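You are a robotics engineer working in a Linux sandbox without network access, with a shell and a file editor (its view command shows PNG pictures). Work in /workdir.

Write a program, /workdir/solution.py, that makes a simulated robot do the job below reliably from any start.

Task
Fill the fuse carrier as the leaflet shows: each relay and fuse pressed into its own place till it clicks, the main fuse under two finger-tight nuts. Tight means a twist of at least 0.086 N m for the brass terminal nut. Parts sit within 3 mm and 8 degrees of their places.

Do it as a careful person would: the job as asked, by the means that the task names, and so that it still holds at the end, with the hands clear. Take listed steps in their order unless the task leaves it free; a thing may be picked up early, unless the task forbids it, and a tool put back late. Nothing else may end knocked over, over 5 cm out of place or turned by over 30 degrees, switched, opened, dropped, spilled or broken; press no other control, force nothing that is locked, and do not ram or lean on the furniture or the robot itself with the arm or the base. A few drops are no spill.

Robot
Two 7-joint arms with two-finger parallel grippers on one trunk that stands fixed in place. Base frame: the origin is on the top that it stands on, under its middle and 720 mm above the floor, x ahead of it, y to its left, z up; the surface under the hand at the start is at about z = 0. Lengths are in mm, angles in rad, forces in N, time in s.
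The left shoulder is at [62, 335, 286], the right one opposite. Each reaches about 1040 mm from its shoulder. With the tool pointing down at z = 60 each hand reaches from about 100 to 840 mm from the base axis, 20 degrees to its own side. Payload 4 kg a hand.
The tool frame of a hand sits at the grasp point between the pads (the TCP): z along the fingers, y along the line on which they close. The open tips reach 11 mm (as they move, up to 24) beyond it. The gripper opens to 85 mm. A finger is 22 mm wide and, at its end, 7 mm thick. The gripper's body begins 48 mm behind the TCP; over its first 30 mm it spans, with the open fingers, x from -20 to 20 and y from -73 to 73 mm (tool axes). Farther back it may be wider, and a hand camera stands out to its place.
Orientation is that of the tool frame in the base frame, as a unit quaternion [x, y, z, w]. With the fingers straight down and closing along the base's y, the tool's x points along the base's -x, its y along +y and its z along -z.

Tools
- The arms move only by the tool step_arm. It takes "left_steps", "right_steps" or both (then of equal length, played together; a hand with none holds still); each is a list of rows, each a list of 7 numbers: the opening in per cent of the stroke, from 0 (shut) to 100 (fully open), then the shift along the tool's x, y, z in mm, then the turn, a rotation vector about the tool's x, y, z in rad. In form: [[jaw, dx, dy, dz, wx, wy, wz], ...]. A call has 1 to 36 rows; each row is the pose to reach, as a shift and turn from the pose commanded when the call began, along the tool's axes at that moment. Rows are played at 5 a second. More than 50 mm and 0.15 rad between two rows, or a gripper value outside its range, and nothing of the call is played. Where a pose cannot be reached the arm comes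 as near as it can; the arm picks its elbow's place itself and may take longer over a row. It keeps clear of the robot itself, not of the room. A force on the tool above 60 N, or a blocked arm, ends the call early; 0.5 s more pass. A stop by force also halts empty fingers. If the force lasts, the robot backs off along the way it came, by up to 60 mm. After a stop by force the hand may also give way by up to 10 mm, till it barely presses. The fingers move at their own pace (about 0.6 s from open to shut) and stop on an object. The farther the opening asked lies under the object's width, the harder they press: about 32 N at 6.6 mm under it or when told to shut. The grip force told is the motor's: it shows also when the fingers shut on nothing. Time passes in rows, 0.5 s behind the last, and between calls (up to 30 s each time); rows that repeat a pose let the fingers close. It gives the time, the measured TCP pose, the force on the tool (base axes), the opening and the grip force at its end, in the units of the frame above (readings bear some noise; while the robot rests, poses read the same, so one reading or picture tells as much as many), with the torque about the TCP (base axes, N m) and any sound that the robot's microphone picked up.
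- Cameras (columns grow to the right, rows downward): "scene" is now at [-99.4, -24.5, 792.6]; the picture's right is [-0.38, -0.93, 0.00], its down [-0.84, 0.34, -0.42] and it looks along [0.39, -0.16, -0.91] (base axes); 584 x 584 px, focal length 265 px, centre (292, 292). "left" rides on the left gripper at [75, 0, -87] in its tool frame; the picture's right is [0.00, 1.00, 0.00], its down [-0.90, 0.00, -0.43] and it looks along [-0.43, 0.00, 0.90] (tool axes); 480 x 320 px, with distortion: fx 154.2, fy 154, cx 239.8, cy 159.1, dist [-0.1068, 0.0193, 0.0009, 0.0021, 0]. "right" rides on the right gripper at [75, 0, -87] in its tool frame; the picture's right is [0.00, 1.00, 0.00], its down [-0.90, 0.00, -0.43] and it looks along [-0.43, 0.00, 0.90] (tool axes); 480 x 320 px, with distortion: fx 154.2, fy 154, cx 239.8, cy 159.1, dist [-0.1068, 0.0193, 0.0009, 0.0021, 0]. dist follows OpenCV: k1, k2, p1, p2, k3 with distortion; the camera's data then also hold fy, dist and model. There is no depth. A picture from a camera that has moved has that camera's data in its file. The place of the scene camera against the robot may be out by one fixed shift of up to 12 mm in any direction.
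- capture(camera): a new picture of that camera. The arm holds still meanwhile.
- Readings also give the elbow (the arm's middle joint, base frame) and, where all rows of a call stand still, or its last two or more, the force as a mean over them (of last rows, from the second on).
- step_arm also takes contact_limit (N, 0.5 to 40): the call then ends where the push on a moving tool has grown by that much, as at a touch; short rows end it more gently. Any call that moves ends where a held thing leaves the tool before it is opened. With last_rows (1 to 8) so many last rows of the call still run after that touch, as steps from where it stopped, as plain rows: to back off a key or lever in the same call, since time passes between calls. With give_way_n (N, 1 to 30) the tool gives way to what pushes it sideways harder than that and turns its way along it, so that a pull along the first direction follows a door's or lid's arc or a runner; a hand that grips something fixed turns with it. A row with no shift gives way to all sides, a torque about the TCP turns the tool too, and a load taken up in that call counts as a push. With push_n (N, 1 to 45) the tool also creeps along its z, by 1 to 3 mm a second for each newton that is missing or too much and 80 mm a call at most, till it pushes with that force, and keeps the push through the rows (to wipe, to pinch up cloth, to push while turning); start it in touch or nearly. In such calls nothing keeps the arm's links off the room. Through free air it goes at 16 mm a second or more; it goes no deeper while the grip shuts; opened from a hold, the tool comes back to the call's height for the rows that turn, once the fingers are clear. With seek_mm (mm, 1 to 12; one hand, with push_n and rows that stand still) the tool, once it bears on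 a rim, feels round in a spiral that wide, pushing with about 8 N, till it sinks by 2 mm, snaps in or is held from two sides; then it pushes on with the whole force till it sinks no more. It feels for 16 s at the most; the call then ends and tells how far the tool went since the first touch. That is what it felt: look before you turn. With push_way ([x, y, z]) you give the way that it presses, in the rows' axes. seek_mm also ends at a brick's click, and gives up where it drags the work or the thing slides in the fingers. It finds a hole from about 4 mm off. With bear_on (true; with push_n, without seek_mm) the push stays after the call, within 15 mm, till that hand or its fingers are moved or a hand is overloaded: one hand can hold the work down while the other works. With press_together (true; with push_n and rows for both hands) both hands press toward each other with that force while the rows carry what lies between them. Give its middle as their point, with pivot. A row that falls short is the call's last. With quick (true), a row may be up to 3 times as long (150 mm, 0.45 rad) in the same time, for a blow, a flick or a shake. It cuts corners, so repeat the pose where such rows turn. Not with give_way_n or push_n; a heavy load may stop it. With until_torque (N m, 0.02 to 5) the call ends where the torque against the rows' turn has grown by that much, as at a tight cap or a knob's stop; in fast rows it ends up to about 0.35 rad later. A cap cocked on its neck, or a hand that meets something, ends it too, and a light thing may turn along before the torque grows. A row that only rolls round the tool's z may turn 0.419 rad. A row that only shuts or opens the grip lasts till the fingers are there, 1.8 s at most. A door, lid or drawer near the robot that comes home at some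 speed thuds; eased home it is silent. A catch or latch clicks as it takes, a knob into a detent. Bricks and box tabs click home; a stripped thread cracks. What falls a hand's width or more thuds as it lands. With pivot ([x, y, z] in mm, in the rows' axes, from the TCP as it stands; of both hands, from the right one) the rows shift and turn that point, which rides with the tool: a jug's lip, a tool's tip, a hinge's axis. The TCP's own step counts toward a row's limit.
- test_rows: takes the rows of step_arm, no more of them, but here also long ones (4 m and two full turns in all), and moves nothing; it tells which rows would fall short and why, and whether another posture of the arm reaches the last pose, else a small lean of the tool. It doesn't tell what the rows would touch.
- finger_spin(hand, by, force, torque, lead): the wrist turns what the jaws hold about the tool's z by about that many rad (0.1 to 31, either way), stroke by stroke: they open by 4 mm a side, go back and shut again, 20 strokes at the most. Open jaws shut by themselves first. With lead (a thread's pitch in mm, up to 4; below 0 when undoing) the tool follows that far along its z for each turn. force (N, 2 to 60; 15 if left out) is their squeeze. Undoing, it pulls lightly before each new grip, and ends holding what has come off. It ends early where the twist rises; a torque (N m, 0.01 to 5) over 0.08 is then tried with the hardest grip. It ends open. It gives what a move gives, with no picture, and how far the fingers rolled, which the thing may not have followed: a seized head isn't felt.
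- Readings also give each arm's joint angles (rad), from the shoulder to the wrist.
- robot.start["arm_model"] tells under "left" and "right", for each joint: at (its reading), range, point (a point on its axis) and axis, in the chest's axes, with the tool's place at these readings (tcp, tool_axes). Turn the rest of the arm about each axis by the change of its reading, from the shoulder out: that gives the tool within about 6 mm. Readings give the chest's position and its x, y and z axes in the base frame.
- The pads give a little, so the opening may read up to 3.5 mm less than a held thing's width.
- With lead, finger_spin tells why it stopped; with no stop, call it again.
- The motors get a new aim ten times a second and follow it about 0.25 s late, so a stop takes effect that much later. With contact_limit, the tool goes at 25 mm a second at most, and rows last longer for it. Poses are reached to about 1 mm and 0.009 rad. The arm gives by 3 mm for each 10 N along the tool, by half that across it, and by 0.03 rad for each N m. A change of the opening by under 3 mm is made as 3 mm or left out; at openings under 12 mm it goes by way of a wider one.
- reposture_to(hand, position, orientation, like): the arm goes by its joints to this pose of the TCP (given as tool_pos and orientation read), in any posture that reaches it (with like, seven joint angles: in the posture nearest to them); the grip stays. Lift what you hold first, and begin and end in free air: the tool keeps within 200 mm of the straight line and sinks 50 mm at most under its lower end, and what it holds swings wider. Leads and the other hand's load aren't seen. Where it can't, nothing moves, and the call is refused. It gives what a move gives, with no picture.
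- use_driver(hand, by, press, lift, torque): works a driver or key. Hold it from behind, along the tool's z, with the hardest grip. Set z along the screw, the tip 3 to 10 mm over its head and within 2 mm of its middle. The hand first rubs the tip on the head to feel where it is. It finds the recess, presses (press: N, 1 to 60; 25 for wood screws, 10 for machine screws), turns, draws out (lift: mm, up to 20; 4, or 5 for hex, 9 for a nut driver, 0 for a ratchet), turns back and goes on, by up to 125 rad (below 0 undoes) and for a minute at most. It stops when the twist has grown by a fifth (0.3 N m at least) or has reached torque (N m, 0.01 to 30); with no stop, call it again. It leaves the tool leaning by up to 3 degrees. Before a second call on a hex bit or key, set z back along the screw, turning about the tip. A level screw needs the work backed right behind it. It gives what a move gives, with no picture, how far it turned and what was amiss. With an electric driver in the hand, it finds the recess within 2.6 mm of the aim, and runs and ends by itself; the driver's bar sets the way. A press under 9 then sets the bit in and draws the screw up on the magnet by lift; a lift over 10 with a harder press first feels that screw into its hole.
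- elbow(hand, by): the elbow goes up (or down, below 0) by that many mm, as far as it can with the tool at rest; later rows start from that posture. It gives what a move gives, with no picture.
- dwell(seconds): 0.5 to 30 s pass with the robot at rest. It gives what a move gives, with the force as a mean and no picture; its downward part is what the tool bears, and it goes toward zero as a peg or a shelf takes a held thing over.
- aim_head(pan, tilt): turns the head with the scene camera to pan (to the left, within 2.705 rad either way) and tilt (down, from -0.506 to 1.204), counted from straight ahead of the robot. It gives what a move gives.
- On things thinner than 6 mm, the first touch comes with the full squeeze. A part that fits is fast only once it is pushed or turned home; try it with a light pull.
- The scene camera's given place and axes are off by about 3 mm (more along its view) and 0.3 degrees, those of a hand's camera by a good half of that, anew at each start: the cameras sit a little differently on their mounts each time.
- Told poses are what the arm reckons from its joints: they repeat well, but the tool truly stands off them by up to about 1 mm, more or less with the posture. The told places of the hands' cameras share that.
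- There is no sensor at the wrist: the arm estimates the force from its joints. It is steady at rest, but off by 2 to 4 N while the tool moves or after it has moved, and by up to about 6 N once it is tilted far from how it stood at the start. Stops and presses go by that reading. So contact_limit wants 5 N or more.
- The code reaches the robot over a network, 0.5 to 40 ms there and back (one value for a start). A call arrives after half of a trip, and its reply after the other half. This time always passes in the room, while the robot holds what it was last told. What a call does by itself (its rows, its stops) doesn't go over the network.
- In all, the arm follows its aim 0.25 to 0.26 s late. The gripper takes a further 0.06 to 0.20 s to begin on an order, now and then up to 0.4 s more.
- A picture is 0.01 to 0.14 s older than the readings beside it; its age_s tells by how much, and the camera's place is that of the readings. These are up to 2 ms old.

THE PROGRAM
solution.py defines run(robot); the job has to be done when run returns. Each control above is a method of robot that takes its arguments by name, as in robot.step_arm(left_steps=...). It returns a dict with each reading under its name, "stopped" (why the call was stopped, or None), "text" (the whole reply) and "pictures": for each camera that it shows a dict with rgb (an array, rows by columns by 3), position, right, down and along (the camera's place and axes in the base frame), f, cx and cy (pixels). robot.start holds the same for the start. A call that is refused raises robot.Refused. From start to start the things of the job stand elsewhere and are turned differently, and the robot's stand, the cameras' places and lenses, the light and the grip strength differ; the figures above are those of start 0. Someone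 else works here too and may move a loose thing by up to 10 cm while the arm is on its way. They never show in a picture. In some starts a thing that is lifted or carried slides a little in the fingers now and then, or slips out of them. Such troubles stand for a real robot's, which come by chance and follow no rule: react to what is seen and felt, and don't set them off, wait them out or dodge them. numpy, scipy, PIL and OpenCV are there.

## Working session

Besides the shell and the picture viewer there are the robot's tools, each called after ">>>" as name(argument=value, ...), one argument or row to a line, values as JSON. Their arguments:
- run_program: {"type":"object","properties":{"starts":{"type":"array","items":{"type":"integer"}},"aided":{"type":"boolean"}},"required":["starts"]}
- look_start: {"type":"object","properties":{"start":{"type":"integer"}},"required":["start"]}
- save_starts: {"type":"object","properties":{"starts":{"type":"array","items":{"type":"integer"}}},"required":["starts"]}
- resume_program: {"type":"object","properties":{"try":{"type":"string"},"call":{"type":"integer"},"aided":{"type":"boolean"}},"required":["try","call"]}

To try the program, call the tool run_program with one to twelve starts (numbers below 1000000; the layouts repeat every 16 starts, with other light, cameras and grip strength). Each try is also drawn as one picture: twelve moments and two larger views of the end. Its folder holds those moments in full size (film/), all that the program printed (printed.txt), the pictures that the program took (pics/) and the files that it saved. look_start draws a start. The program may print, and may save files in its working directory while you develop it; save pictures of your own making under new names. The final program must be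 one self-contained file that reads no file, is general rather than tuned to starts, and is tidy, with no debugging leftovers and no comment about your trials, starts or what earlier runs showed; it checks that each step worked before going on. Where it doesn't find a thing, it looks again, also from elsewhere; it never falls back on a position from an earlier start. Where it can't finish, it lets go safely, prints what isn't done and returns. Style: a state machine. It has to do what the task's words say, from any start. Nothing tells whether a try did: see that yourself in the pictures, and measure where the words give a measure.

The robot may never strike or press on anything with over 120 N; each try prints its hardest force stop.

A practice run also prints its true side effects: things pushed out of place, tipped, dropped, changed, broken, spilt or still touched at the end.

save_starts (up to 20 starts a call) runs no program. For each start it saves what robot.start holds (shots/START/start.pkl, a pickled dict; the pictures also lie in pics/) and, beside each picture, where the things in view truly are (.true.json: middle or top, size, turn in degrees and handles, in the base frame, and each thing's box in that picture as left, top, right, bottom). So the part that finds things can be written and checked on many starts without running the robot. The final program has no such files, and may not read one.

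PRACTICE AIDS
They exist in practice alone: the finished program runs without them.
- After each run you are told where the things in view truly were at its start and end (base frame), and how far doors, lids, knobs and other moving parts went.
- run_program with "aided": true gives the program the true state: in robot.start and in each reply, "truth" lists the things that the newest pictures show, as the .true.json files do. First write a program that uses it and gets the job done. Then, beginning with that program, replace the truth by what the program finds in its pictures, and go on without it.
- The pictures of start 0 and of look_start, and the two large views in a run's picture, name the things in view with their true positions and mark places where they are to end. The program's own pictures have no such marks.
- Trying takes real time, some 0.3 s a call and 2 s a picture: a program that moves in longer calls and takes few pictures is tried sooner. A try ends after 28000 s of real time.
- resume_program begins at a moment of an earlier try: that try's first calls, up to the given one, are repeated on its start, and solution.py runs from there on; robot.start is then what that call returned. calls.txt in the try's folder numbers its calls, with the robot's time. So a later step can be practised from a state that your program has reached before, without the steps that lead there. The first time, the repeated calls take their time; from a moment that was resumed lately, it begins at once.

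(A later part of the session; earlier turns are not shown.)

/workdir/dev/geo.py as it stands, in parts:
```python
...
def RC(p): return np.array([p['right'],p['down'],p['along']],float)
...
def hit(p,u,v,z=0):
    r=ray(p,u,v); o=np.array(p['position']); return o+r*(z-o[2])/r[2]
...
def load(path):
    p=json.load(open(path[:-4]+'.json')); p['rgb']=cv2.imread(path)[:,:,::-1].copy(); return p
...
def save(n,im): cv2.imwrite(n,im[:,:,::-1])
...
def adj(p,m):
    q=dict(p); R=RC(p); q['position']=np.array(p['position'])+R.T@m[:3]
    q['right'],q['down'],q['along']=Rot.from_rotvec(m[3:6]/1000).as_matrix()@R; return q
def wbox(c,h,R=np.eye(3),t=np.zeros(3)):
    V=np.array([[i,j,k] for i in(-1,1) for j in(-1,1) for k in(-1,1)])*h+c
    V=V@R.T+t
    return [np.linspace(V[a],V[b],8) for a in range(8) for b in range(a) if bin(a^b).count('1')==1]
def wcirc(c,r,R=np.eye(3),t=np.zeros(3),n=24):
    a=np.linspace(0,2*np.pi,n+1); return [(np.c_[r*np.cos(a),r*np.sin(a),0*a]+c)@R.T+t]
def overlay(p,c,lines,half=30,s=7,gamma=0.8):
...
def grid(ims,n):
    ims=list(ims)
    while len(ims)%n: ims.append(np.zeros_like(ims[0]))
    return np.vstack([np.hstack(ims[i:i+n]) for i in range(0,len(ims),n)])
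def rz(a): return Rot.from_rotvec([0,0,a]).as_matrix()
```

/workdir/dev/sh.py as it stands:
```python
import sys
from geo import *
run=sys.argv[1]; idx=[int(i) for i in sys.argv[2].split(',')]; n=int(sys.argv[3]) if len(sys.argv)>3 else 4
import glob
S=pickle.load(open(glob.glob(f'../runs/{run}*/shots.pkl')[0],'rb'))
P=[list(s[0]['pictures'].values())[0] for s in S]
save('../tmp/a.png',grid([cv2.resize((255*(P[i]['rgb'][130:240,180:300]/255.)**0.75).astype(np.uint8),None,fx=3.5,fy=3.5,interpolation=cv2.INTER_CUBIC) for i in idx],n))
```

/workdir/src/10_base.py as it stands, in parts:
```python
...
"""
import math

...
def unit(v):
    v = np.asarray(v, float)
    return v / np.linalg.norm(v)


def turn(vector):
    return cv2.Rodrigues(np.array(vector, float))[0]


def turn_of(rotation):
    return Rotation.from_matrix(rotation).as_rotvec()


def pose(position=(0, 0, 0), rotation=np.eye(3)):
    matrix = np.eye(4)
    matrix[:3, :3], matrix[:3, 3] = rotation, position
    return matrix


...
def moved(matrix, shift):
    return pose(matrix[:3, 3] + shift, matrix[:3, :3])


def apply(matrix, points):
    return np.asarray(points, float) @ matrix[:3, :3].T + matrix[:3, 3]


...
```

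>>> run_program(
  starts=[0],
  aided=true,
)

```text
start 0: the program ran to its end; ended at 207 s after 102 calls; force stops 0; side effects: none; picture: runs/009_start0/film.png
truly, at the start (base frame, mm): main fuse middle [441.0, -341.0, 7.0], turned 94.0 degrees; brass terminal nut middle [426.0, -29.0, 6.0], turned 173.0 degrees; brass terminal nut middle [441.0, 125.0, 6.0], turned -128.0 degrees; black relay middle [366.0, 37.0, 14.0], turned 63.0 degrees; grey relay middle [218.0, 204.0, 14.0], turned -123.0 degrees; black relay middle [166.0, 69.0, 14.0], turned -154.0 degrees; blue relay middle [362.0, 165.0, 14.0], turned 109.0 degrees; pink cartridge fuse middle [269.0, 61.0, 6.0], turned -125.0 degrees; green cartridge fuse middle [280.0, 138.0, 6.0], turned 177.0 degrees; yellow cartridge fuse middle [96.0, -30.0, 6.0], turned -159.0 degrees; yellow blade fuse middle [372.0, -82.0, 5.0], turned -89.0 degrees; red blade fuse middle [108.0, -83.0, 5.0], turned 40.0 degrees; orange blade fuse middle [353.0, -427.0, 5.0], turned 11.0 degrees; yellow blade fuse middle [131.0, -618.0, 5.0], turned -96.0 degrees; blue blade fuse middle [160.0, -177.0, 5.0], turned -143.0 degrees; green blade fuse middle [426.0, -269.0, 5.0], turned -16.0 degrees
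truly, at the end (base frame, mm): main fuse middle [441.0, -341.0, 7.0], turned 94.0 degrees; brass terminal nut middle [426.0, -29.0, 6.0], turned 173.0 degrees; brass terminal nut middle [441.0, 125.0, 6.0], turned -128.0 degrees; black relay middle [366.0, 37.0, 14.0], turned 63.0 degrees; grey relay middle [218.0, 204.0, 14.0], turned -123.0 degrees; black relay middle [166.0, 69.0, 14.0], turned -154.0 degrees; blue relay middle [313.0, -233.0, 50.0], turned -90.0 degrees; pink cartridge fuse middle [269.0, 61.0, 6.0], turned -125.0 degrees; green cartridge fuse middle [273.0, -55.0, 41.0], turned -90.0 degrees; yellow cartridge fuse middle [96.0, -30.0, 6.0], turned -159.0 degrees; green blade fuse middle [73.0, -413.0, 5.0], turned 52.0 degrees; yellow blade fuse middle [372.0, -82.0, 5.0], turned -89.0 degrees; red blade fuse middle [108.0, -83.0, 5.0], turned 40.0 degrees; orange blade fuse middle [239.0, -162.0, 46.0], turned -90.0 degrees; yellow blade fuse middle [131.0, -618.0, 5.0], turned -96.0 degrees; blue blade fuse middle [160.0, -177.0, 5.0], turned -143.0 degrees
mr F [1.2 0.3 1.3] gap 12.0 32.0
[([273.0, -54.0, 59.0], -90.0, 0)]
touch r [273.1 -55.1  81.3] e [ 0.3 -0.6 14.8] 3mr F [ 1.7  0.3 -0.3] gap 12.0 31.6 stopped in row 5 (right hand): the force on the tool changed by as much as was asked; the commanded pose now lies on the row's line, as far along as the tool got
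[([273.0, -54.0, 55.0], -90.0, 0)]
seek r [273.1 -55.5  67.8] e [  0.   -0.4 -13.5] 4mr F [ 0.8 -0.2  2.7] gap 12.0 31.6 the right tool went since the first touch: [0.0, -0.5, -12.9] heard: snap stopped in row 10 (right hand): it sank and bears again, or is held from two sides; the commanded pose is now the measured one
[([273.0, -55.0, 41.0], -90.0, 0)]
[([273.0, -55.0, 41.0], -90.0, 0)] 88.04015374183655
== orange
  repo left dq 0.0 minz 300 maxx 380 40 0.6s 
  repo right dq 0.8 minz 175 maxx 384 40 2.3s 
grip r [ 356.5 -426.3   25. ] e [-0.4 -0.1 -0.3] 3mr F [ 0.7 -1.4  0.3] gap 29.2 32.1
  repo right dq 2.3 minz 99 maxx 582 27 5.9s 40 3.8s 
H r [379.4  -0.7 224.3] e [-0.6  0.1  0.3] 4mr F [-0.5  0.1  0.7] gap 28.8 31.7
   q err [-0.03, 0.0, -0.04, -0.0, 0.0, 0.03, -0.0]
[([379.0, 21.0, 219.0], -90.0, 1)]
  repo left dq 1.3 minz 300 maxx 413 40 4.8s 
B in l [379.6  20.4 244.3] e [-0.4  0.4  0.3] 4mr F [-1.6 -1.8  1.9] gap 20.8 0.1
B grip l [379.7  20.7 244.3] e [-0.3  0.7  0.3] 4mr F [-1.3 -0.3  1.9] gap 9.2 32.2
 r [379.9  -1.4 223.6] e [-0.1 -0.6 -0.4] 0mr F [-0.7 -1.4  0.8] gap 28.8 31.8
free l [379.6  20.4 244.2] e [-0.4  0.4  0.2] 4mr F [-1.6 -1.2  1.8] gap 9.2 31.5
A out r [380.2 -60.9 223.8] e [ 0.2 -0.1 -0.2] 2mr F [-0.8  0.6  0.7] gap 44.8 0.1
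[([380.0, 20.0, 218.0], -90.0, 1)]
  repo right dq 2.9 minz 277 maxx 633 21 7.3s 40 7.5s 
  repo left dq 1.0 minz 200 maxx 380 40 5.1s 
over l [ 237.9 -161.3   87.2] e [0.1 0.2 0. ] 3mr F [-1.   0.2  0.7] gap 8.8 31.7
[([238.0, -161.0, 61.0], -90.0, 0)]
touch l [ 238.  -162.3   81.2] e [ 0.2 -0.8 13.7] 0mr F [-1.  -1.7  1.9] gap 8.8 31.3 stopped in row 6 (left hand): the force on the tool changed by as much as was asked; the commanded pose now lies on the row's line, as far along as the tool got
[([238.0, -162.0, 55.0], -90.0, 0)]
seek l [ 238.3 -162.7   72.6] e [ 0.3 -0.4 -8.6] 8mr F [-1.  -2.2  2.5] gap 8.8 31.9 the left tool went since the first touch: [0.3, -0.5, -7.7] heard: snap stopped in row 10 (left hand): it sank and bears again, or is held from two sides; the commanded pose is now the measured one
[([239.0, -162.0, 46.0], -90.0, 1)]
[([239.0, -162.0, 46.0], -90.0, 0)] 82.31591486930847
```

```bash
cd /workdir; cat runs/009_start0/printed.txt | cut -c1-260 | sed 's/the force on the tool changed.*//' | head -c 4200
```

```text
== blue relay
  repo right dq 0.1 minz 280 maxx 405 40 1.0s 
  repo left dq 4.8 minz 180 maxx 456 40 8.8s 
grip l [362.1 165.1  30.4] e [0.1 0.1 0.5] 3mr F [ 0.1 -0.3  0. ] gap 28.0 31.3
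  repo left dq 2.4 minz 150 maxx 380 25 6.7s 40 4.5s 
H l [379.9  -4.2 219.4] e [-0.1 -0.1 -0.6] 3mr F [-4.6 -2.1 -1.2] gap 28.0 31.4
   q err [0.01, 0.0, 0.01, 0.0, -0.0, 0.01, 0.0]
[([379.0, -20.0, 220.0], 90.0, 1)]
  repo right dq 1.1 minz 301 maxx 380 40 5.6s 
B in r [379.6 -20.6 241.6] e [-0.4 -0.6  0.2] 5mr F [-0.3 -0.9  1.2] gap 39.6 0.1
B grip r [379.6 -20.4 241.7] e [-0.4 -0.4  0.3] 5mr F [-0.3 -0.6  2.4] gap 28.0 31.9
 l [380.1  -4.3 219.4] e [ 0.1 -0.2 -0.6] 0mr F [-4.9 -2.8 -1.9] gap 28.0 31.7
free r [379.6 -20.5 241.5] e [-0.4 -0.5  0.1] 5mr F [-0.2 -0.7  1.3] gap 28.0 31.7
A out l [380.   55.9 219.8] e [ 0.   0.  -0.2] 0mr F [-1.3 -3.2 -1.4] gap 44.0 0.0
[([379.0, -20.0, 219.0], 90.0, 1)]
  repo left dq 2.3 minz 160 maxx 380 27 5.0s 40 3.3s 
  repo right dq 2.8 minz 200 maxx 381 40 7.9s 
over r [ 312.6 -232.7   86.1] e [-0.2 -0.2  0.2] 3mr F [ 0.2 -0.2  1.1] gap 28.0 31.7
[([312.0, -233.0, 61.0], -90.0, 0)]
touch r [ 313.1 -233.2   80.3] e [ 0.3 -0.7 13.4] 3mr F [ 0.2 -0.7  1.6] gap 28.0 31.6 stopped in row 6 (right hand): 
[([313.0, -233.0, 55.0], -90.0, 0)]
seek r [ 312.7 -231.6   75. ] e [-0.4  1.6 -5.3] 42mr F [ 1.  -0.4  1.5] gap 28.0 32.1 the right tool went since the first touch: [-0.4, 1.5, -5.2] heard: snap stopped in row 10 (right hand): it sank and bears again, or is held from two sides; the commanded po
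[([313.0, -233.0, 50.0], -90.0, 2)]
[([313.0, -233.0, 50.0], -90.0, 3)] 83.62503838539124
== green cart
  repo right dq 2.9 minz 251 maxx 380 40 6.7s 
  repo left dq 1.8 minz 174 maxx 380 40 3.9s 
grip l [279.  125.3  25.8] e [-0.3  0.3 -0.2] 2mr F [0.1 0.  0.9] gap 14.0 32.2
  repo left dq 2.3 minz 83 maxx 500 32 8.6s 40 2.4s 
H l [380.2   0.7 207.1] e [0.2 0.7 0.1] 0mr F [-3.6 -1.8 -3.3] gap 14.0 31.2
   q err [-0.01, 0.0, -0.01, -0.0, 0.0, 0.01, 0.0]
[([379.0, -19.0, 220.0], 0.0, 0)]
  repo right dq 4.5 minz 300 maxx 407 40 11.6s 
B in r [379.9 -20.  245.8] e [-0.1  0.  -0.2] 4mr F [0.4 0.8 0.6] gap 24.0 0.2
B grip r [379.9 -19.8 245.9] e [-0.1  0.2 -0.1] 6mr F [0.2 2.  0.2] gap 12.0 31.8
 l [379.9  -0.1 207.1] e [-0.1 -0.1  0.1] 0mr F [-3.5 -3.  -3.3] gap 14.0 32.4
free r [379.9 -20.  245.8] e [-0.1  0.  -0.2] 4mr F [0.5 0.7 0.2] gap 12.0 31.7
A out l [380.6  59.9 207.2] e [ 0.6 -0.1  0.2] 0mr F [-4.6 -5.3 -1.9] gap 30.0 0.1
[([379.0, -20.0, 219.0], 0.0, 0)]
  repo left dq 3.0 minz 195 maxx 621 28 6.7s 40 4.7s 
  repo right dq 1.5 minz 199 maxx 380 40 6.7s 
over r [272.8 -55.1  85.4] e [ 0.  -0.6 -0.1] 3mr F [1.2 0.3 1.3] gap 12.0 32.0
[([273.0, -54.0, 59.0], -90.0, 0)]
touch r [273.1 -55.1  81.3] e [ 0.3 -0.6 14.8] 3mr F [ 1.7  0.3 -0.3] gap 12.0 31.6 stopped in row 5 (right hand): 
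[([273.0, -54.0, 55.0], -90.0, 0)]
seek r [273.1 -55.5  67.8] e [  0.   -0.4 -13.5] 4mr F [ 0.8 -0.2  2.7] gap 12.0 31.6 the right tool went since the first touch: [0.0, -0.5, -12.9] heard: snap stopped in row 10 (right hand): it sank and bears again, or is held from two sides; the commanded po
[([273.0, -55.0, 41.0], -90.0, 0)]
[([273.0, -55.0, 41.0], -90.0, 0)] 88.04015374183655
== orange
  repo left dq 0.0 minz 300 maxx 380 40 0.6s 
  repo right dq 0.8 minz 175 maxx 384 40 2.3s 
grip r [ 356.5 -426.3   25. ] e [-0.4 -0.1 -0.3] 3mr F [ 0.7 -1.4  0.3] gap 29.2 32.1
  repo right dq 2.3 minz 99 maxx 582 27 5.9s 40 3.8s 
H r [379.4  -0.7 224.3] e [-0.6  0.1  0.3] 4mr F [-0.5  0.1  0.7] gap 28.8 31.7
   q err [-0.03, 0.0, -0.04, -0.0, 0.0, 0.03, -0.0]
[([379.0, 21.0, 219.0], -90.0, 1)]
  repo left dq 1.3 minz 300 maxx 413 40 4.8s 
B in l [379.6  20.4 244.3] e [-0.4  0.4  0.3] 4mr F [-1.6 -1.8  1.9] gap 20.8 0.1
B grip l [379.7  20.7 244.3] e [-0.3  0.7  0.3] 4mr F [-1.3 -0.3  1.9] gap 9.2 32.2
 r [379.9  -1.4 223.6] e [-0.1 -0.6 -0.4] 0mr F [-0.7 -1.4  0.8] gap 28.8 31.8
free l [379.6  20.4 244.2] e [-0.4  0.4  0.2] 4mr F [-1.6 -1.2  1.8] gap 9.2 31.5
A out r [380.2 -60.9 223.8] e [ 0.2 -0.1 -0.2] 2mr F [-0.8  0.6  0.7] gap 44.8 0.1
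[([380.0, 20.0, 218.0], -90.0, 1)]
  repo right dq 2.9 minz 277 maxx 633 21 7.3s 40 7.5s 
  repo left d
```

```bash
cd /workdir/dev; sed -i 's/\[130:240,180:300\]/[110:240,170:310]/; s/fx=3.5,fy=3.5/fx=2.6,fy=2.6/' sh.py; python3 sh.py 009 1,4,5,6,9,11,14,15,16,19,21,24,25,26,29 5; python3 - <<'EOF'
from geo import *
np.set_printoptions(precision=3,suppress=True,linewidth=170)
for st in range(0,16,3):
    s=pickle.load(open(f'../shots/{st}/start.pkl','rb'))
    for h in('left','right'):
        p=s['pictures'][h]; R=Rot.from_quat(s[h+'_orientation']).as_matrix()
        print(st,h,(R.T@(p['position']-s[h+'_tool_pos'])).round(1),(RC(p)@R)[2],p['f'],p['cx'],p['cy'],p['dist'][:2],p['rgb'].shape[:2],end=' | ')
    print(s['pictures']['scene']['f'],s['pictures']['scene']['position'])
EOF
```

```text
0 left [ 75.1   0.1 -87.4] [-0.431  0.     0.903] 154.2 239.8 159.1 [-0.107  0.019] (320, 480) | 0 right [ 74.6   0.3 -87.5] [-0.429  0.001  0.903] 154.2 239.8 159.1 [-0.107  0.019] (320, 480) | 265.0 [-99.4 -24.5 792.6]
3 left [ 74.8   0.4 -87. ] [-0.429  0.001  0.903] 154.2 239.8 159.1 [-0.107  0.019] (320, 480) | 3 right [ 75.   -0.4 -87.5] [-0.43   0.002  0.903] 154.2 239.8 159.1 [-0.107  0.019] (320, 480) | 252.3 [-94.5   5.9 792.9]
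6 left [ 75.1   0.4 -86.9] [-0.431 -0.001  0.902] 154.2 239.8 159.1 [-0.107  0.019] (320, 480) | 6 right [ 75.   -0.6 -87.6] [-0.43   0.     0.903] 154.2 239.8 159.1 [-0.107  0.019] (320, 480) | 286.3 [-93.5  -2.1 793.5]
9 left [ 74.9   0.3 -86.7] [-0.432  0.002  0.902] 154.2 239.8 159.1 [-0.107  0.019] (320, 480) | 9 right [ 75.7  -0.1 -87.5] [-0.431  0.002  0.902] 154.2 239.8 159.1 [-0.107  0.019] (320, 480) | 256.2 [-92.8   8.2 794.4]
12 left [ 75.    0.  -87.1] [-0.43  -0.001  0.903] 154.2 239.8 159.1 [-0.107  0.019] (320, 480) | 12 right [ 74.9   1.  -87.8] [-0.431 -0.     0.902] 154.2 239.8 159.1 [-0.107  0.019] (320, 480) | 228.8 [-102.5  -29.9  792.2]
15 left [ 74.9  -0.2 -87.2] [-0.43   0.     0.903] 154.2 239.8 159.1 [-0.107  0.019] (320, 480) | 15 right [ 75.6   0.5 -87.5] [-0.431 -0.002  0.902] 154.2 239.8 159.1 [-0.107  0.019] (320, 480) | 288.8 [-93.9  -7.4 793.5]
```

View /workdir/tmp/a.png

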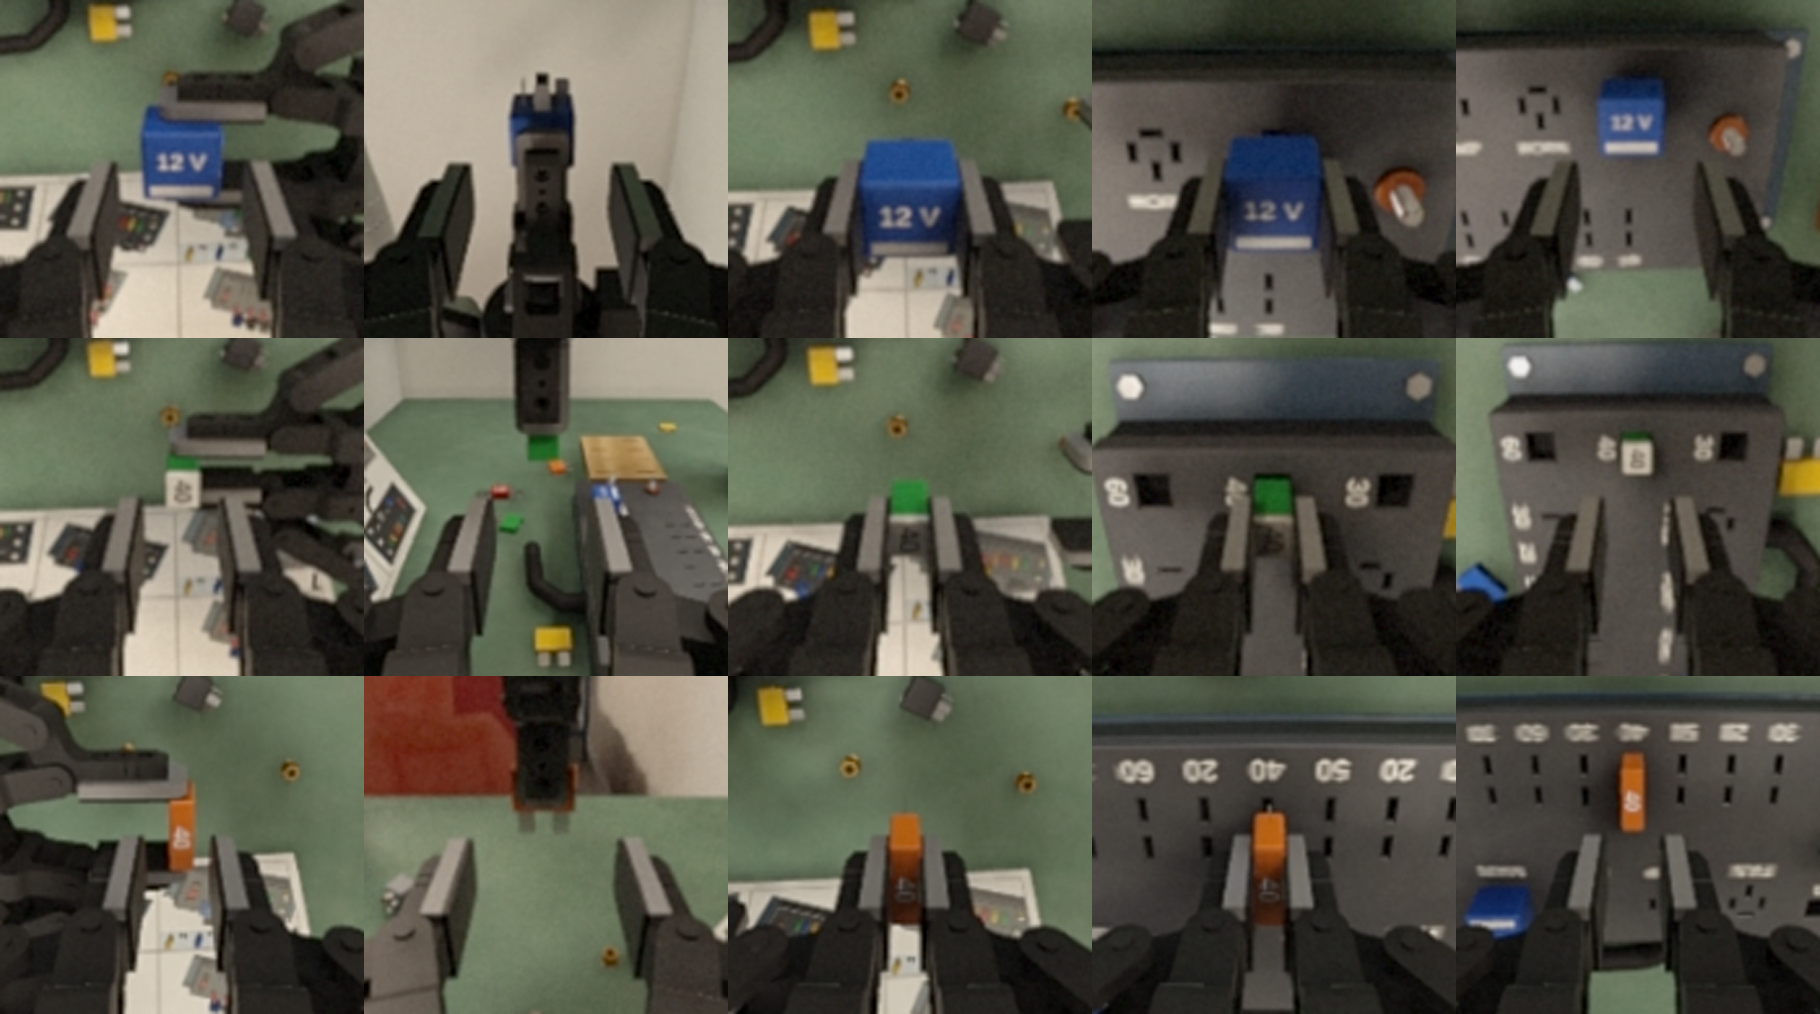

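```bash
cd /workdir/dev; cat > m4.py <<'EOF'
from geo import *
np.set_printoptions(precision=0,suppress=True,linewidth=170)
Q,m=pickle.load(open('Q.pkl','rb'))
S=pickle.load(open('../runs/006_start0/shots.pkl','rb')); P6=[adj(list(s[0]['pictures'].values())[0],m*(1 if 'left' in s[0]['pictures'] else 0)) for s in S]
S=pickle.load(open('../runs/005_start0/shots.pkl','rb')); P=[adj(list(s[0]['pictures'].values())[0],m*(1 if 'left' in s[0]['pictures'] else 0)) for s in S]
s=load('../shots/0/pics/000_scene.png'); print('skirting',hit(s,375,340,-720),hit(s,480,480,-720),'car',hit(s,89,420,0),hit(s,40,400,0))
C=np.array([272.8,-173.5,0])
L=wbox([0,-273,12],[55,80,12],t=C)+[np.array([[60,12,20],[90,10,12],[116,-25,8],[120,-80,8]])+C]+wcirc([120,-80,8],8,t=C)
L+=wcirc([0,0,0],45)+wcirc([0,0,32],45)+wbox([-10,0,82],[85,21,7])+wcirc([60,-330,0],46)+wcirc([60,-330,150],46)
L+=[np.array([[524,106,0],[712,110,249],[712,-300,249],[528,-303,0],[524,106,0]])]
g=[]
for sd in(1,-1):
    T=np.array([380,-60,250.]); Rr=rz(np.pi/2)@np.diag([-1.,1,-1])
    def gb(gap):
        t=np.sqrt(57.5**2-(gap/2-5.7)**2)-33; o=[]
        for sd in(1,-1): o.append(np.array([[0,sd*gap/2,t],[0,sd*(gap/2+7),t],[0,sd*(gap/2+11),t-7],[0,sd*(gap/2+12),t-30],[0,sd*(gap/2+32),t-45],[0,sd*(66+gap*0.08),-55],[0,sd*45,-80],[0,sd*40,-140]])@Rr.T+T)
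        return o
o=[overlay(P6[9],C+[0,-273,12],L,40,6),overlay(P[16],C+[0,-273,12],L,100,2.4),overlay(P6[6],C+[100,-20,12],L,60,4),overlay(P6[8],[0,0,50],L,48,5),
 overlay(P6[7],[0,0,50],L,48,5),overlay(P6[13],[380,-60,290],gb(0),48,5),overlay(P6[14],[380,-60,290],gb(34),48,5),overlay(P6[10],[500,-150,100],L,120,2)]
save('../tmp/a.png',grid(o,4))
EOF
python3 m4.py
```

```text
skirting [  81. -617. -720.] [-698. -743. -720.] car [ 92. 488.   0.] [195. 610.   0.]/workdir/dev/geo.py:45: RuntimeWarning: invalid value encountered in cast
  cv2.polylines(o,[np.round(uv*16).astype(np.int32)],False,(0,255,255),1,cv2.LINE_AA,4)
```

View /workdir/tmp/a.png

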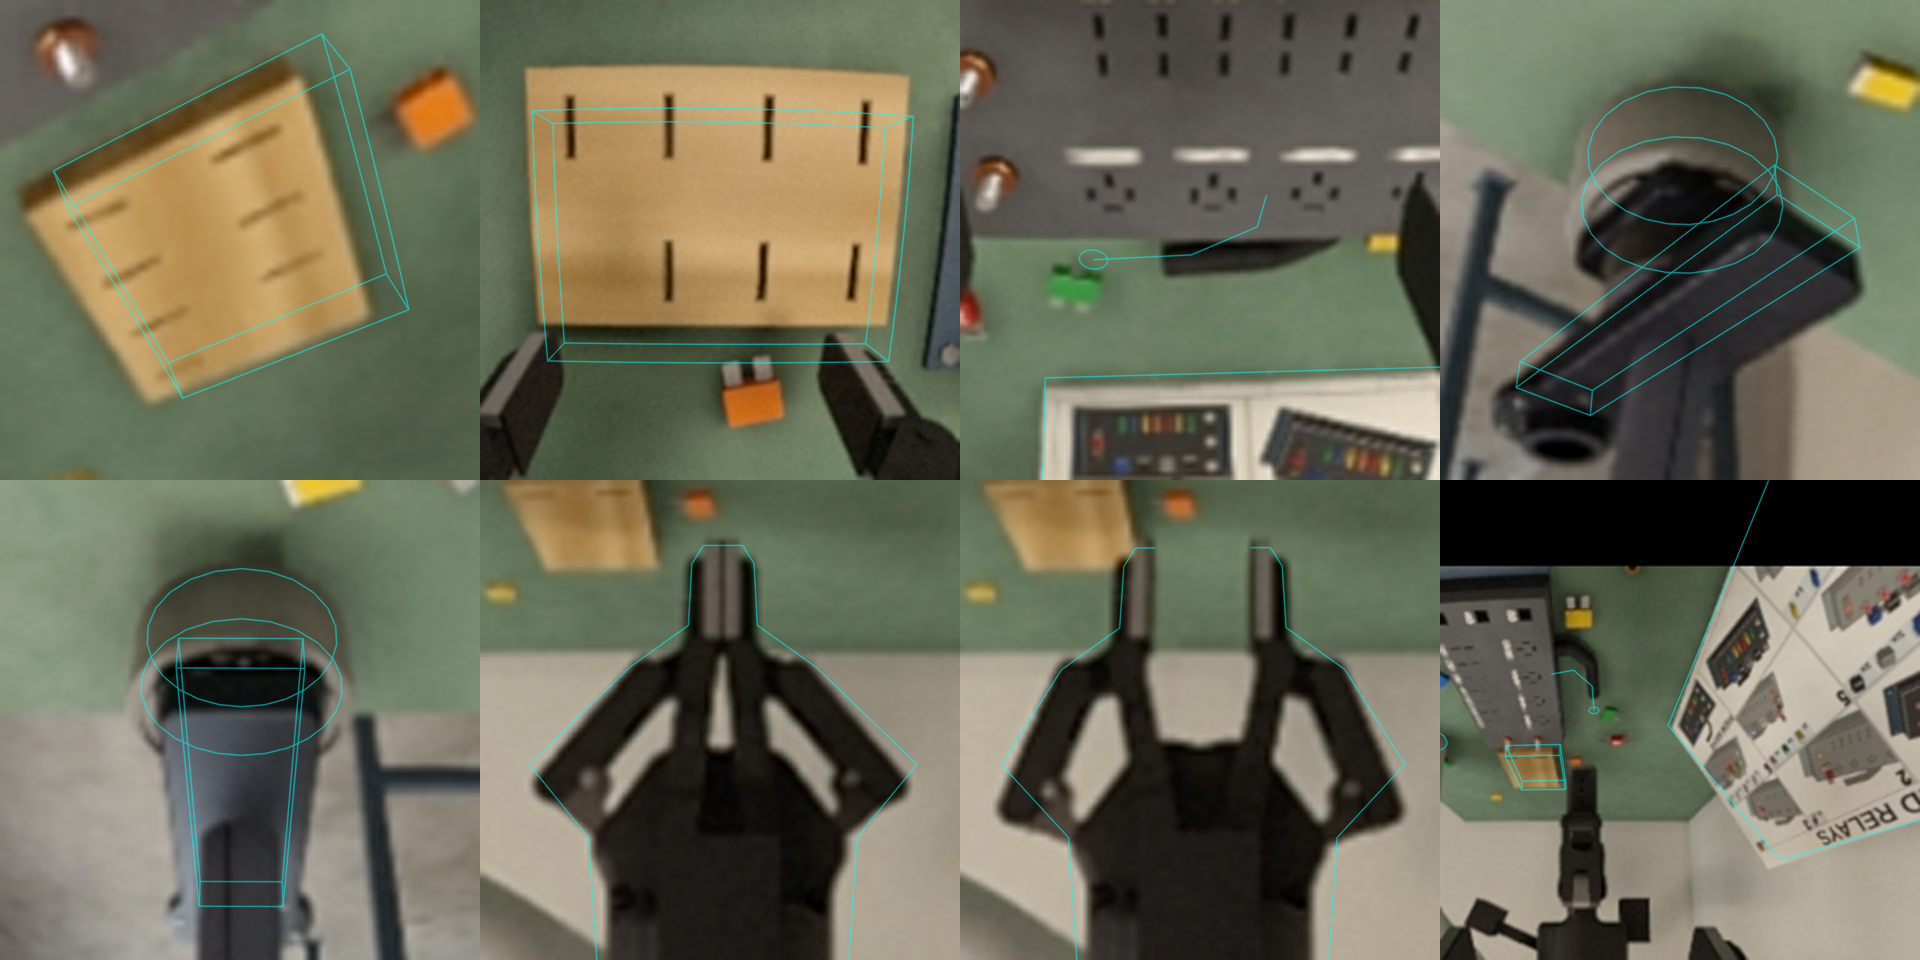

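```bash
cd /workdir/src; cat > 15_shapes.py <<'EOF'
# ---------------------------------------------------------------- shapes of the work and of the hand

class Solid:
    """An upright prism of one material, with its edges and the faces that meet in them."""

    def __init__(self, outline, low, high, material):
        outline = np.array(outline, float)
        count = len(outline)
        bottom, top = np.c_[outline, np.full(count, low)], np.c_[outline, np.full(count, high)]
        self.material, self.corners = material, np.vstack([bottom, top])
        sides = [unit(np.cross(bottom[(i + 1) % count] - bottom[i], Z)) for i in range(count)]
        self.edges = []
        for i, side in enumerate(sides):
            j = (i + 1) % count
            self.edges.append((top[i], top[j], side, Z, True))
            if high > low:
                self.edges.append((bottom[i], bottom[j], side, -Z, True))
                self.edges.append((bottom[i], top[i], side, sides[i - 1], count == 4))


def block(x, y, half_x, half_y, low, high, material):
    corners = ((-1, -1), (1, -1), (1, 1), (-1, 1))
    return Solid([(x + i * half_x, y + j * half_y) for i, j in corners], low, high, material)


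def disc(x, y, radius, low, high, material):
    angles = np.arange(12) * math.pi / 6
    return Solid(np.c_[x + radius * np.cos(angles), y + radius * np.sin(angles)], low, high, material)


class Kind:
    """A sort of part. Its frame sits in the middle of its outer box, turned as in the carrier."""

    def __init__(self, name, solids, marks, seat, entry, symmetry):
        self.name, self.solids, self.marks = name, solids, marks
        self.seat = seat            # height of its middle over the carrier's top when it is home
        self.entry = entry          # how far it sinks from the rim of its place
        self.symmetry = symmetry    # how many turns about z look alike
        self.corners = np.vstack([solid.corners for solid in solids])
        self.low, self.high = solids[0].corners.min(axis=0), solids[0].corners.max(axis=0)
        self.size = np.ptp(self.corners, axis=0)


MAIN = Kind("main fuse",
            [block(0, 0, 12.7, 9.5, -6.5, 6.5, "body")]
            + [block(x, 0, 10.8, 8, -3.3, -1.8, "metal") for x in (-23.5, 23.5)],
            [disc(x, 0, 4.6, -1.8, -1.8, "hole") for x in (-25.4, 25.4)], 8.6, 16.2, 2)
NUT = Kind("nut", [disc(0, 0, 7.1, -3.5, 5.5, "body"), disc(0, 0, 8.5, -5.5, -3.5, "body")],
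           [disc(0, 0, 4.2, 5.5, 5.5, "hole")], 12.6, 14.4, 12)
RELAY = Kind("relay",
             [block(0, 0, 14, 14, -7.5, 18.5, "body"), block(8, 0, 0.4, 3.15, -18.5, -7.5, "metal")]
             + [block(x, y, 3.15, 0.4, -18.5, -7.5, "metal") for x, y in ((0, 8.4), (0, -8.4), (-8.4, 0))],
             [block(-10.4, 0, 1.7, 11, 18.5, 18.5, "stripe")], 7.5, 11.0, 1)
CARTRIDGE = Kind("cartridge fuse", [block(0, 0, 6, 7, -13.5, 11.3, "body"), block(0, 0, 6, 7, 11.3, 13.5, "cap")],
                 [], -1.0, 14.5, 2)
BLADE = Kind("blade fuse",
             [block(0, 0, 14.6, 4.5, -4.5, 17.1, "body")]
             + [block(x, 0, 4, 0.4, -17.1, -4.5, "metal") for x in (-8, 8)], [], 4.5, 12.6, 2)

# The leaflet's steps in their order: kind, colour and place (x ahead, y to the left) on the carrier.
LEAFLET = (
    [(MAIN, "red", 0, -107.5), (NUT, "brass", -25.4, -107.5), (NUT, "brass", 25.4, -107.5)]
    + [(RELAY, colour, 40, 76 - 45 * i) for i, colour in enumerate(("black", "grey", "black", "blue"))]
    + [(CARTRIDGE, colour, 45 - 45 * i, 119) for i, colour in enumerate(("pink", "green", "yellow"))]
    + [(BLADE, colour, -35, 81 - 23 * i)
       for i, colour in enumerate(("green", "yellow", "red", "orange", "yellow", "blue", "green"))])

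# The carrier's frame lies in the middle of its top. Openings are x, y and their half sizes.
CARRIER_HEIGHT = 42.0
CARRIER_HALF = (68, 135)
OPENINGS = np.array(
    [(x, y, 7, 8) for kind, _, x, y in LEAFLET if kind is CARTRIDGE]
    + [(x + dx, y + dy, hx, hy) for kind, _, x, y in LEAFLET if kind is RELAY
       for dx, dy, hx, hy in ((0, 8.4, 4.4, 1.7), (0, -8.4, 4.4, 1.7), (8, 0, 1.7, 4.4), (-8.4, 0, 4.4, 1.7))]
    + [(x + dx, y, 5.3, 1.7) for kind, _, x, y in LEAFLET if kind is BLADE for dx in (-8, 8)])
PLATE = block(0, 0, 68, 155, -42, -36, "plate")
HOUSING = block(0, 0, *CARRIER_HALF, -36, 0, "housing")
BOLTS = [disc(x, y, 6, -36, -31, "bolt") for x in (-58, 58) for y in (-145, 145)]
STUDS = [disc(x, y, radius, 0, high, "stud") for kind, _, x, y in LEAFLET if kind is NUT
         for radius, high in ((9, 5), (4, 21.5))]
CABLE = np.array([(64, 50, -12), (88, 44, -14), (108, 22, -20), (118, 0, -24), (120, -30, -24)], float)

CAMERA_MOUNT = pose((75, 0, -87.2), np.array([Y, (-0.9026, 0, -0.4305), (-0.4305, 0, 0.9026)]).T)
FULL_GAP = 85.0


def tip_reach(gap):
    """How far the finger tips stand beyond the TCP at an opening."""
    return math.sqrt(57.5 ** 2 - (gap / 2 - 5.7) ** 2) - 33


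def hand_boxes(gap):
    """The gripper and its camera as boxes (low and high corner) in the tool frame."""
    tip, half = tip_reach(gap), gap / 2
    finger = [(11, half, half + 7.5, tip - 5, tip), (11, half, half + 12.5, tip - 31, tip - 5),
              (14, half, half + 22, tip - 38, tip - 31), (20, half, half + 35, tip - 48, tip - 38),
              (20, min(half, 10), min(half + 50, 76), -48, tip - 48), (20, 0, 75, -85, -48)]
    boxes = [((-x, min(s * a, s * b), low), (x, max(s * a, s * b), high))
             for x, a, b, low, high in finger for s in (-1, 1)]
    boxes += [((-22, -45, -100), (22, 45, -85)), ((-41, -45, -145), (41, 45, -100)),
              ((-55, -19, -119), (-27, 19, -81)), ((40, -8, -125), (70, 8, -100)), ((68, -14, -114), (104, 14, -80))]
    return np.array(boxes, float)


@functools.lru_cache(maxsize=None)
def hand_points(gap, spacing):
    """Points on the faces of those boxes; they lie closest on the fingers."""
    points = []
    for low, high in hand_boxes(gap):
        step = spacing if high[2] > -15 else 2.5 * spacing
        axes = [np.linspace(a, b, math.ceil((b - a) / step) + 1) for a, b in zip(low, high)]
        grid = np.stack(np.meshgrid(*axes), axis=-1).reshape(-1, 3)
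        points.append(grid[((grid == low) | (grid == high)).any(axis=1)])
    return np.vstack(points)


def distance_to_boxes(points, boxes):
    outside = np.maximum(boxes[:, 0] - points[:, None], points[:, None] - boxes[:, 1])
    return np.linalg.norm(np.maximum(outside, 0), axis=-1).min()


def distance_to_rods(points, rods):
    """Least distance of each point from rods given as rows of two ends and a radius."""
    start, span, radius = rods[..., :3], rods[..., 3:6] - rods[..., :3], rods[..., 6]
    offset = points[..., None, :] - start
    share = np.clip((offset * span).sum(axis=-1) / np.maximum((span * span).sum(axis=-1), 1e-6), 0, 1)
    return (np.linalg.norm(offset - share[..., None] * span, axis=-1) - radius).min(axis=-1)


EOF
sed -i 's/^import math$/import functools\nimport itertools\nimport math/' 10_base.py
cat > 30_view.py <<'EOF'
# ---------------------------------------------------------------- pictures

class View:
    """One picture with the place of its camera."""

    def __init__(self, picture, mount_error=np.eye(4)):
        axes = np.array([picture["right"], picture["down"], picture["along"]], float).T
        self.told = pose(picture["position"], Rotation.from_matrix(axes).as_matrix())
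        self.camera = self.told @ mount_error
        self.rgb = picture["rgb"].astype(np.float32)
        self.focal = np.array([picture["f"], picture.get("fy", picture["f"])], float)
        self.centre = np.array([picture["cx"], picture["cy"]], float)
        self.distortion = np.array(picture.get("dist", np.zeros(5)), float)
        self.free = np.ones(self.rgb.shape[:2], np.uint8)

    @property
    def eye(self):
        return self.camera[:3, 3]

    def project(self, points, camera=None):
        camera = self.camera if camera is None else camera
        local = (np.asarray(points, float) - camera[:3, 3]) @ camera[:3, :3]
        depth = np.maximum(local[..., 2], 1e-3)
        x, y = np.clip(local[..., 0] / depth, -4, 4), np.clip(local[..., 1] / depth, -4, 4)
        k1, k2, p1, p2, k3 = self.distortion
        r2 = x * x + y * y
        gain = 1 + r2 * (k1 + r2 * (k2 + r2 * k3))
        return self.centre + self.focal * np.stack([x * gain + 2 * p1 * x * y + p2 * (r2 + 2 * x * x),
                                                    y * gain + p1 * (r2 + 2 * y * y) + 2 * p2 * x * y], axis=-1)

    def hit(self, pixels, height):
        """Where the rays of pixels meet a level plane."""
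        lens = np.array([[self.focal[0], 0, self.centre[0]], [0, self.focal[1], self.centre[1]], [0, 0, 1]])
        pixels = np.asarray(pixels, float)
        flat = cv2.undistortPointsIter(pixels.reshape(-1, 1, 2), lens, self.distortion, None, None, (3, 30, 1e-6))
        rays = np.c_[flat[:, 0], np.ones(len(flat))] @ self.camera[:3, :3].T
        points = self.eye + rays * ((height - self.eye[2]) / np.minimum(rays[:, 2:], -1e-3))
        return points.reshape(pixels.shape[:-1] + (3,))

    def scale(self, point):
        """Millimetres to a pixel at a point."""
        return np.linalg.norm(point - self.eye) / self.focal[0]

    def sample(self, image, points, smooth=cv2.INTER_LINEAR):
        """An image's values at a two-dimensional array of points in space."""
        pixels = self.project(points).astype(np.float32)
        return cv2.remap(image, pixels[..., 0], pixels[..., 1], smooth)

    def shows(self, points):
        """Which points lie in the picture and aren't hidden by the robot."""
        return self.sample(self.free, np.reshape(points, (1, -1, 3)), cv2.INTER_NEAREST)[0] > 0

    def hide(self, corners):
        """Marks the outline of a convex thing as hiding what lies behind it."""
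        corners = corners[(corners - self.eye) @ self.camera[:3, 2] > 8]
        if len(corners) > 2:
            outline = cv2.convexHull(np.clip(self.project(corners), -3000, 3000).round().astype(np.int32))
            cv2.fillConvexPoly(self.free, outline, 0)


def level_grid(frame, xs, ys):
    """Points of a frame's xy plane; rows go with x, columns with y."""
    x, y = np.meshgrid(xs, ys, indexing="ij")
    return apply(frame, np.stack([x, y, np.zeros_like(x)], axis=-1))


def soft_box(offsets, half, blur):
    return 0.5 * (np.tanh((offsets + half) / blur) - np.tanh((offsets - half) / blur))


def greenness(rgb):
    return (rgb[..., 1] - np.maximum(rgb[..., 0], rgb[..., 2])) / (rgb[..., 1] + 8)


def find_bench(view):
    """Outline of the green bench top as lowest and highest x and y."""
    xs, ys = np.arange(-300, 1000, 5.0), np.arange(-1200, 1200, 5.0)
    green = (greenness(view.sample(view.rgb, level_grid(pose(), xs, ys))) > 0.06).astype(np.uint8)
    green = cv2.morphologyEx(green, cv2.MORPH_OPEN, np.ones((9, 9), np.uint8))
    rows, columns = np.nonzero(green)
    if len(rows) < 5000:
        return None
    return np.array([[xs[rows.min()], ys[columns.min()]], [xs[rows.max()], ys[columns.max()]]])


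def find_carrier_roughly(view):
    """The carrier's frame from afar: a dark slab with rows of white labels on the green top."""
    step = 3.0
    x, y = np.arange(-90, 90.1, step), np.arange(-177, 177.1, step)
    slab = np.outer(soft_box(x, CARRIER_HALF[0] + 2, 3), soft_box(y, 148, 6)).astype(np.float32)
    labels = sum(np.outer(soft_box(x - at, 4, 3), soft_box(y - 10, 80, 4)) for at in (17, -59))
    labels = labels[8:-8, 16:-16].astype(np.float32)
    xs, ys = np.arange(0, 700, step), np.arange(-900, 900, step)
    best = (0.8, None)
    for yaw in np.radians(np.arange(-30, 31, 3)):
        frame = pose(Z * CARRIER_HEIGHT, turn(Z * yaw))
        flat = view.sample(view.rgb, level_grid(frame, xs, ys))
        bare = np.clip(1.5 - 12 * greenness(flat), 0, 1)
        score = cv2.matchTemplate(bare, slab, cv2.TM_CCOEFF_NORMED)
        score += cv2.matchTemplate(flat[8:-8, 16:-16, 2], labels, cv2.TM_CCOEFF_NORMED)
        i, j = np.unravel_index(score.argmax(), score.shape)
        if score[i, j] > best[0]:
            best = (score[i, j], frame @ pose((xs[i] - x[0], ys[j] - y[0], 0)))
    return best[1]


def find_leaflet(view, bench, carrier):
    """The two ends of the leaflet's foot: the near edge of the big pale sheet behind the carrier."""
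    step = 4.0
    xs, ys = np.arange(carrier[0, 3] + 90, bench[1, 0] - 20, step), np.arange(bench[0, 1] + 20, bench[1, 1] - 20, step)
    grid = level_grid(pose(Z * 5), xs, ys)
    sheet = (greenness(view.sample(view.rgb, grid)) < 0.05) & view.shows(grid).reshape(grid.shape[:2])
    sheet = cv2.morphologyEx(sheet.astype(np.uint8), cv2.MORPH_OPEN, np.ones((17, 41), np.uint8))
    columns = np.nonzero(sheet.any(axis=0))[0]
    if len(columns) < 70:
        return None
    inner = columns[8:-8]
    near = xs[sheet.argmax(axis=0)[inner]]
    slopes = np.linspace(-0.5, 0.5, 101)
    offsets = near - slopes[:, None] * ys[inner]
    middles = np.median(offsets, axis=1)
    best = np.abs(offsets - middles[:, None]).mean(axis=1).argmin()
    return np.array([(middles[best] + slopes[best] * y, y) for y in ys[columns[[0, -1]]]])


def find_rack(view, carrier):
    """The wooden block beside the carrier, as its four top corners."""
    xs, ys = np.arange(-250, 250, 2.0), np.arange(-500, 500, 2.0)
    grid = level_grid(moved(carrier, Z * (RACK_HEIGHT - CARRIER_HEIGHT)), xs, ys)
    red, green, blue = view.sample(view.rgb, grid).transpose(2, 0, 1) + 1
    wood = (blue < 0.62 * red) & (green > 0.55 * red) & (green < 0.95 * red)
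    wood = cv2.morphologyEx(wood.astype(np.uint8), cv2.MORPH_CLOSE, np.ones((3, 3), np.uint8))
    wood = cv2.morphologyEx(wood, cv2.MORPH_OPEN, np.ones((25, 25), np.uint8))
    if wood.sum() < 3400:
        return None
    box = cv2.minAreaRect(grid[wood > 0][:, :2].astype(np.float32))
    return np.c_[cv2.boxPoints(box), np.full(4, RACK_HEIGHT)]


EOF
sed -i 's/^CAMERA_MOUNT/RACK_HEIGHT = 24.0\n\nCAMERA_MOUNT/' 15_shapes.py
cd ../dev; cat > ld.py <<'EOF'
import glob,pickle,time,json
def src(*pre): return ''.join(open(f).read() for f in sorted(glob.glob('/workdir/src/*.py')) if not pre or f.split('/')[-1][:2] in pre)
exec(compile(src(),'/workdir/tmp/all.py','exec')); open('/workdir/tmp/all.py','w').write(src())
np.set_printoptions(precision=1,suppress=True,linewidth=190)
def save(n,im): cv2.imwrite('/workdir/tmp/'+n+'.png',np.clip(im,0,255).astype(np.uint8)[:,:,::-1])
def grid(ims,n):
    ims=list(ims)
    while len(ims)%n: ims.append(np.zeros_like(ims[0]))
    return np.vstack([np.hstack(ims[i:i+n]) for i in range(0,len(ims),n)])
EOF
cat > t2.py <<'EOF'
from ld import *
C=pickle.load(open('carriers.pkl','rb'))
for st in range(16):
    s=pickle.load(open(f'../shots/{st}/start.pkl','rb')); v=View(s['pictures']['scene']); t=time.time()
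    b=find_bench(v); c=find_carrier_roughly(v); l=find_leaflet(v,b,c); r=find_rack(v,c)
    print(st,(b-c[:2,3]).ravel(),c[:2,3]-C[st][:2],np.degrees(turn_of(c[:3,:3]))[2].round(),None if l is None else (l-c[:2,3]).ravel(),None if r is None else (r.mean(0)[:2]-c[:2,3],np.ptp(r,axis=0)[:2]),round(time.time()-t,1))
EOF
python3 t2.py
```

```text
0 [-320. -667.  465.  658.] [-2.8  6.3] 0.0 [ 289.2 -171.   355.8  305. ] (array([ -18., -266.]), array([112., 156.])) 0.5
1 [-329. -673.  476.  667.] [-3.8  0.3] 0.0 [ 285.7 -241.   290.8  267. ] (array([ -16., -273.]), array([120., 170.])) 0.4
2 [-330. -673.  475.  667.] [-2.8  2.3] 0.0 [ 257.  -333.   341.3  135. ] (array([ -20., -272.]), array([116., 168.])) 0.4
3 [-329. -661.  461.  674.] [-2.8 -3.7] 0.0 [ 322. -309.   82.  651.] (array([ -21., -267.]), array([118., 166.])) 0.4
4 [-326. -667.  469.  663.] [-2.8 10.3] 0.0 [  52.9 -647.   391.7  321. ] (array([  -8., -265.]), array([ 96., 154.])) 0.4
5 [-326. -667.  464.  663.] [-2.8  8.3] 0.0 [  75.6 -647.   379.4  197. ] (array([ -15., -274.]), array([110., 172.])) 0.4
6 [-321. -666.  464.  659.] [-3.8  3.3] 0.0 [ 256.4 -178.   350.8  294. ] (array([ -21., -269.]), array([114., 166.])) 0.4
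7 [-322. -677.  468.  663.] [-4.8  9.3] 0.0 [  57.2 -657.   355.4  275. ] None 0.4
8 [-324. -665.  471.  670.] [-1.8 -1.7] 0.0 [ 259.3 -313.   371.6  175. ] (array([ -21., -269.]), array([118., 166.])) 0.4
9 [-325. -665.  465.  670.] [-4.8  1.3] 0.0 [ 218.3 -109.   369.4  363. ] (array([ -19., -270.]), array([114., 164.])) 0.4
10 [-326. -670.  479.  670.] [-2.8 -5.7] 0.0 [ 230.3 -254.   367.   234. ] (array([ -18., -268.]), array([116., 164.])) 0.4
11 [-324. -669.  471.  671.] [-4.8 -0.7] 0.0 [ 268. -173.  360.  311.] (array([ -18., -271.]), array([112., 166.])) 0.4
12 [-323. -672.  467.  658.] [-2.8  7.3] 0.0 [  51.6 -652.   378.   164. ] None 0.4
13 [-639.4 -298.2  155.6 1036.8] [ 307.6 -368.5] 6.0 [ 90.  217.8  90.  689.8] None 0.4
14 [-323. -670.  472.  665.] [-3.8  3.3] 0.0 [ 233.6 -326.   343.6  174. ] (array([ -18., -272.]), array([116., 168.])) 0.4
15 [-325. -662.  470.  673.] [-2.8  1.3] 0.0 [ 277.  -278.   296.7  214. ] (array([ -21., -267.]), array([114., 166.])) 0.4
```

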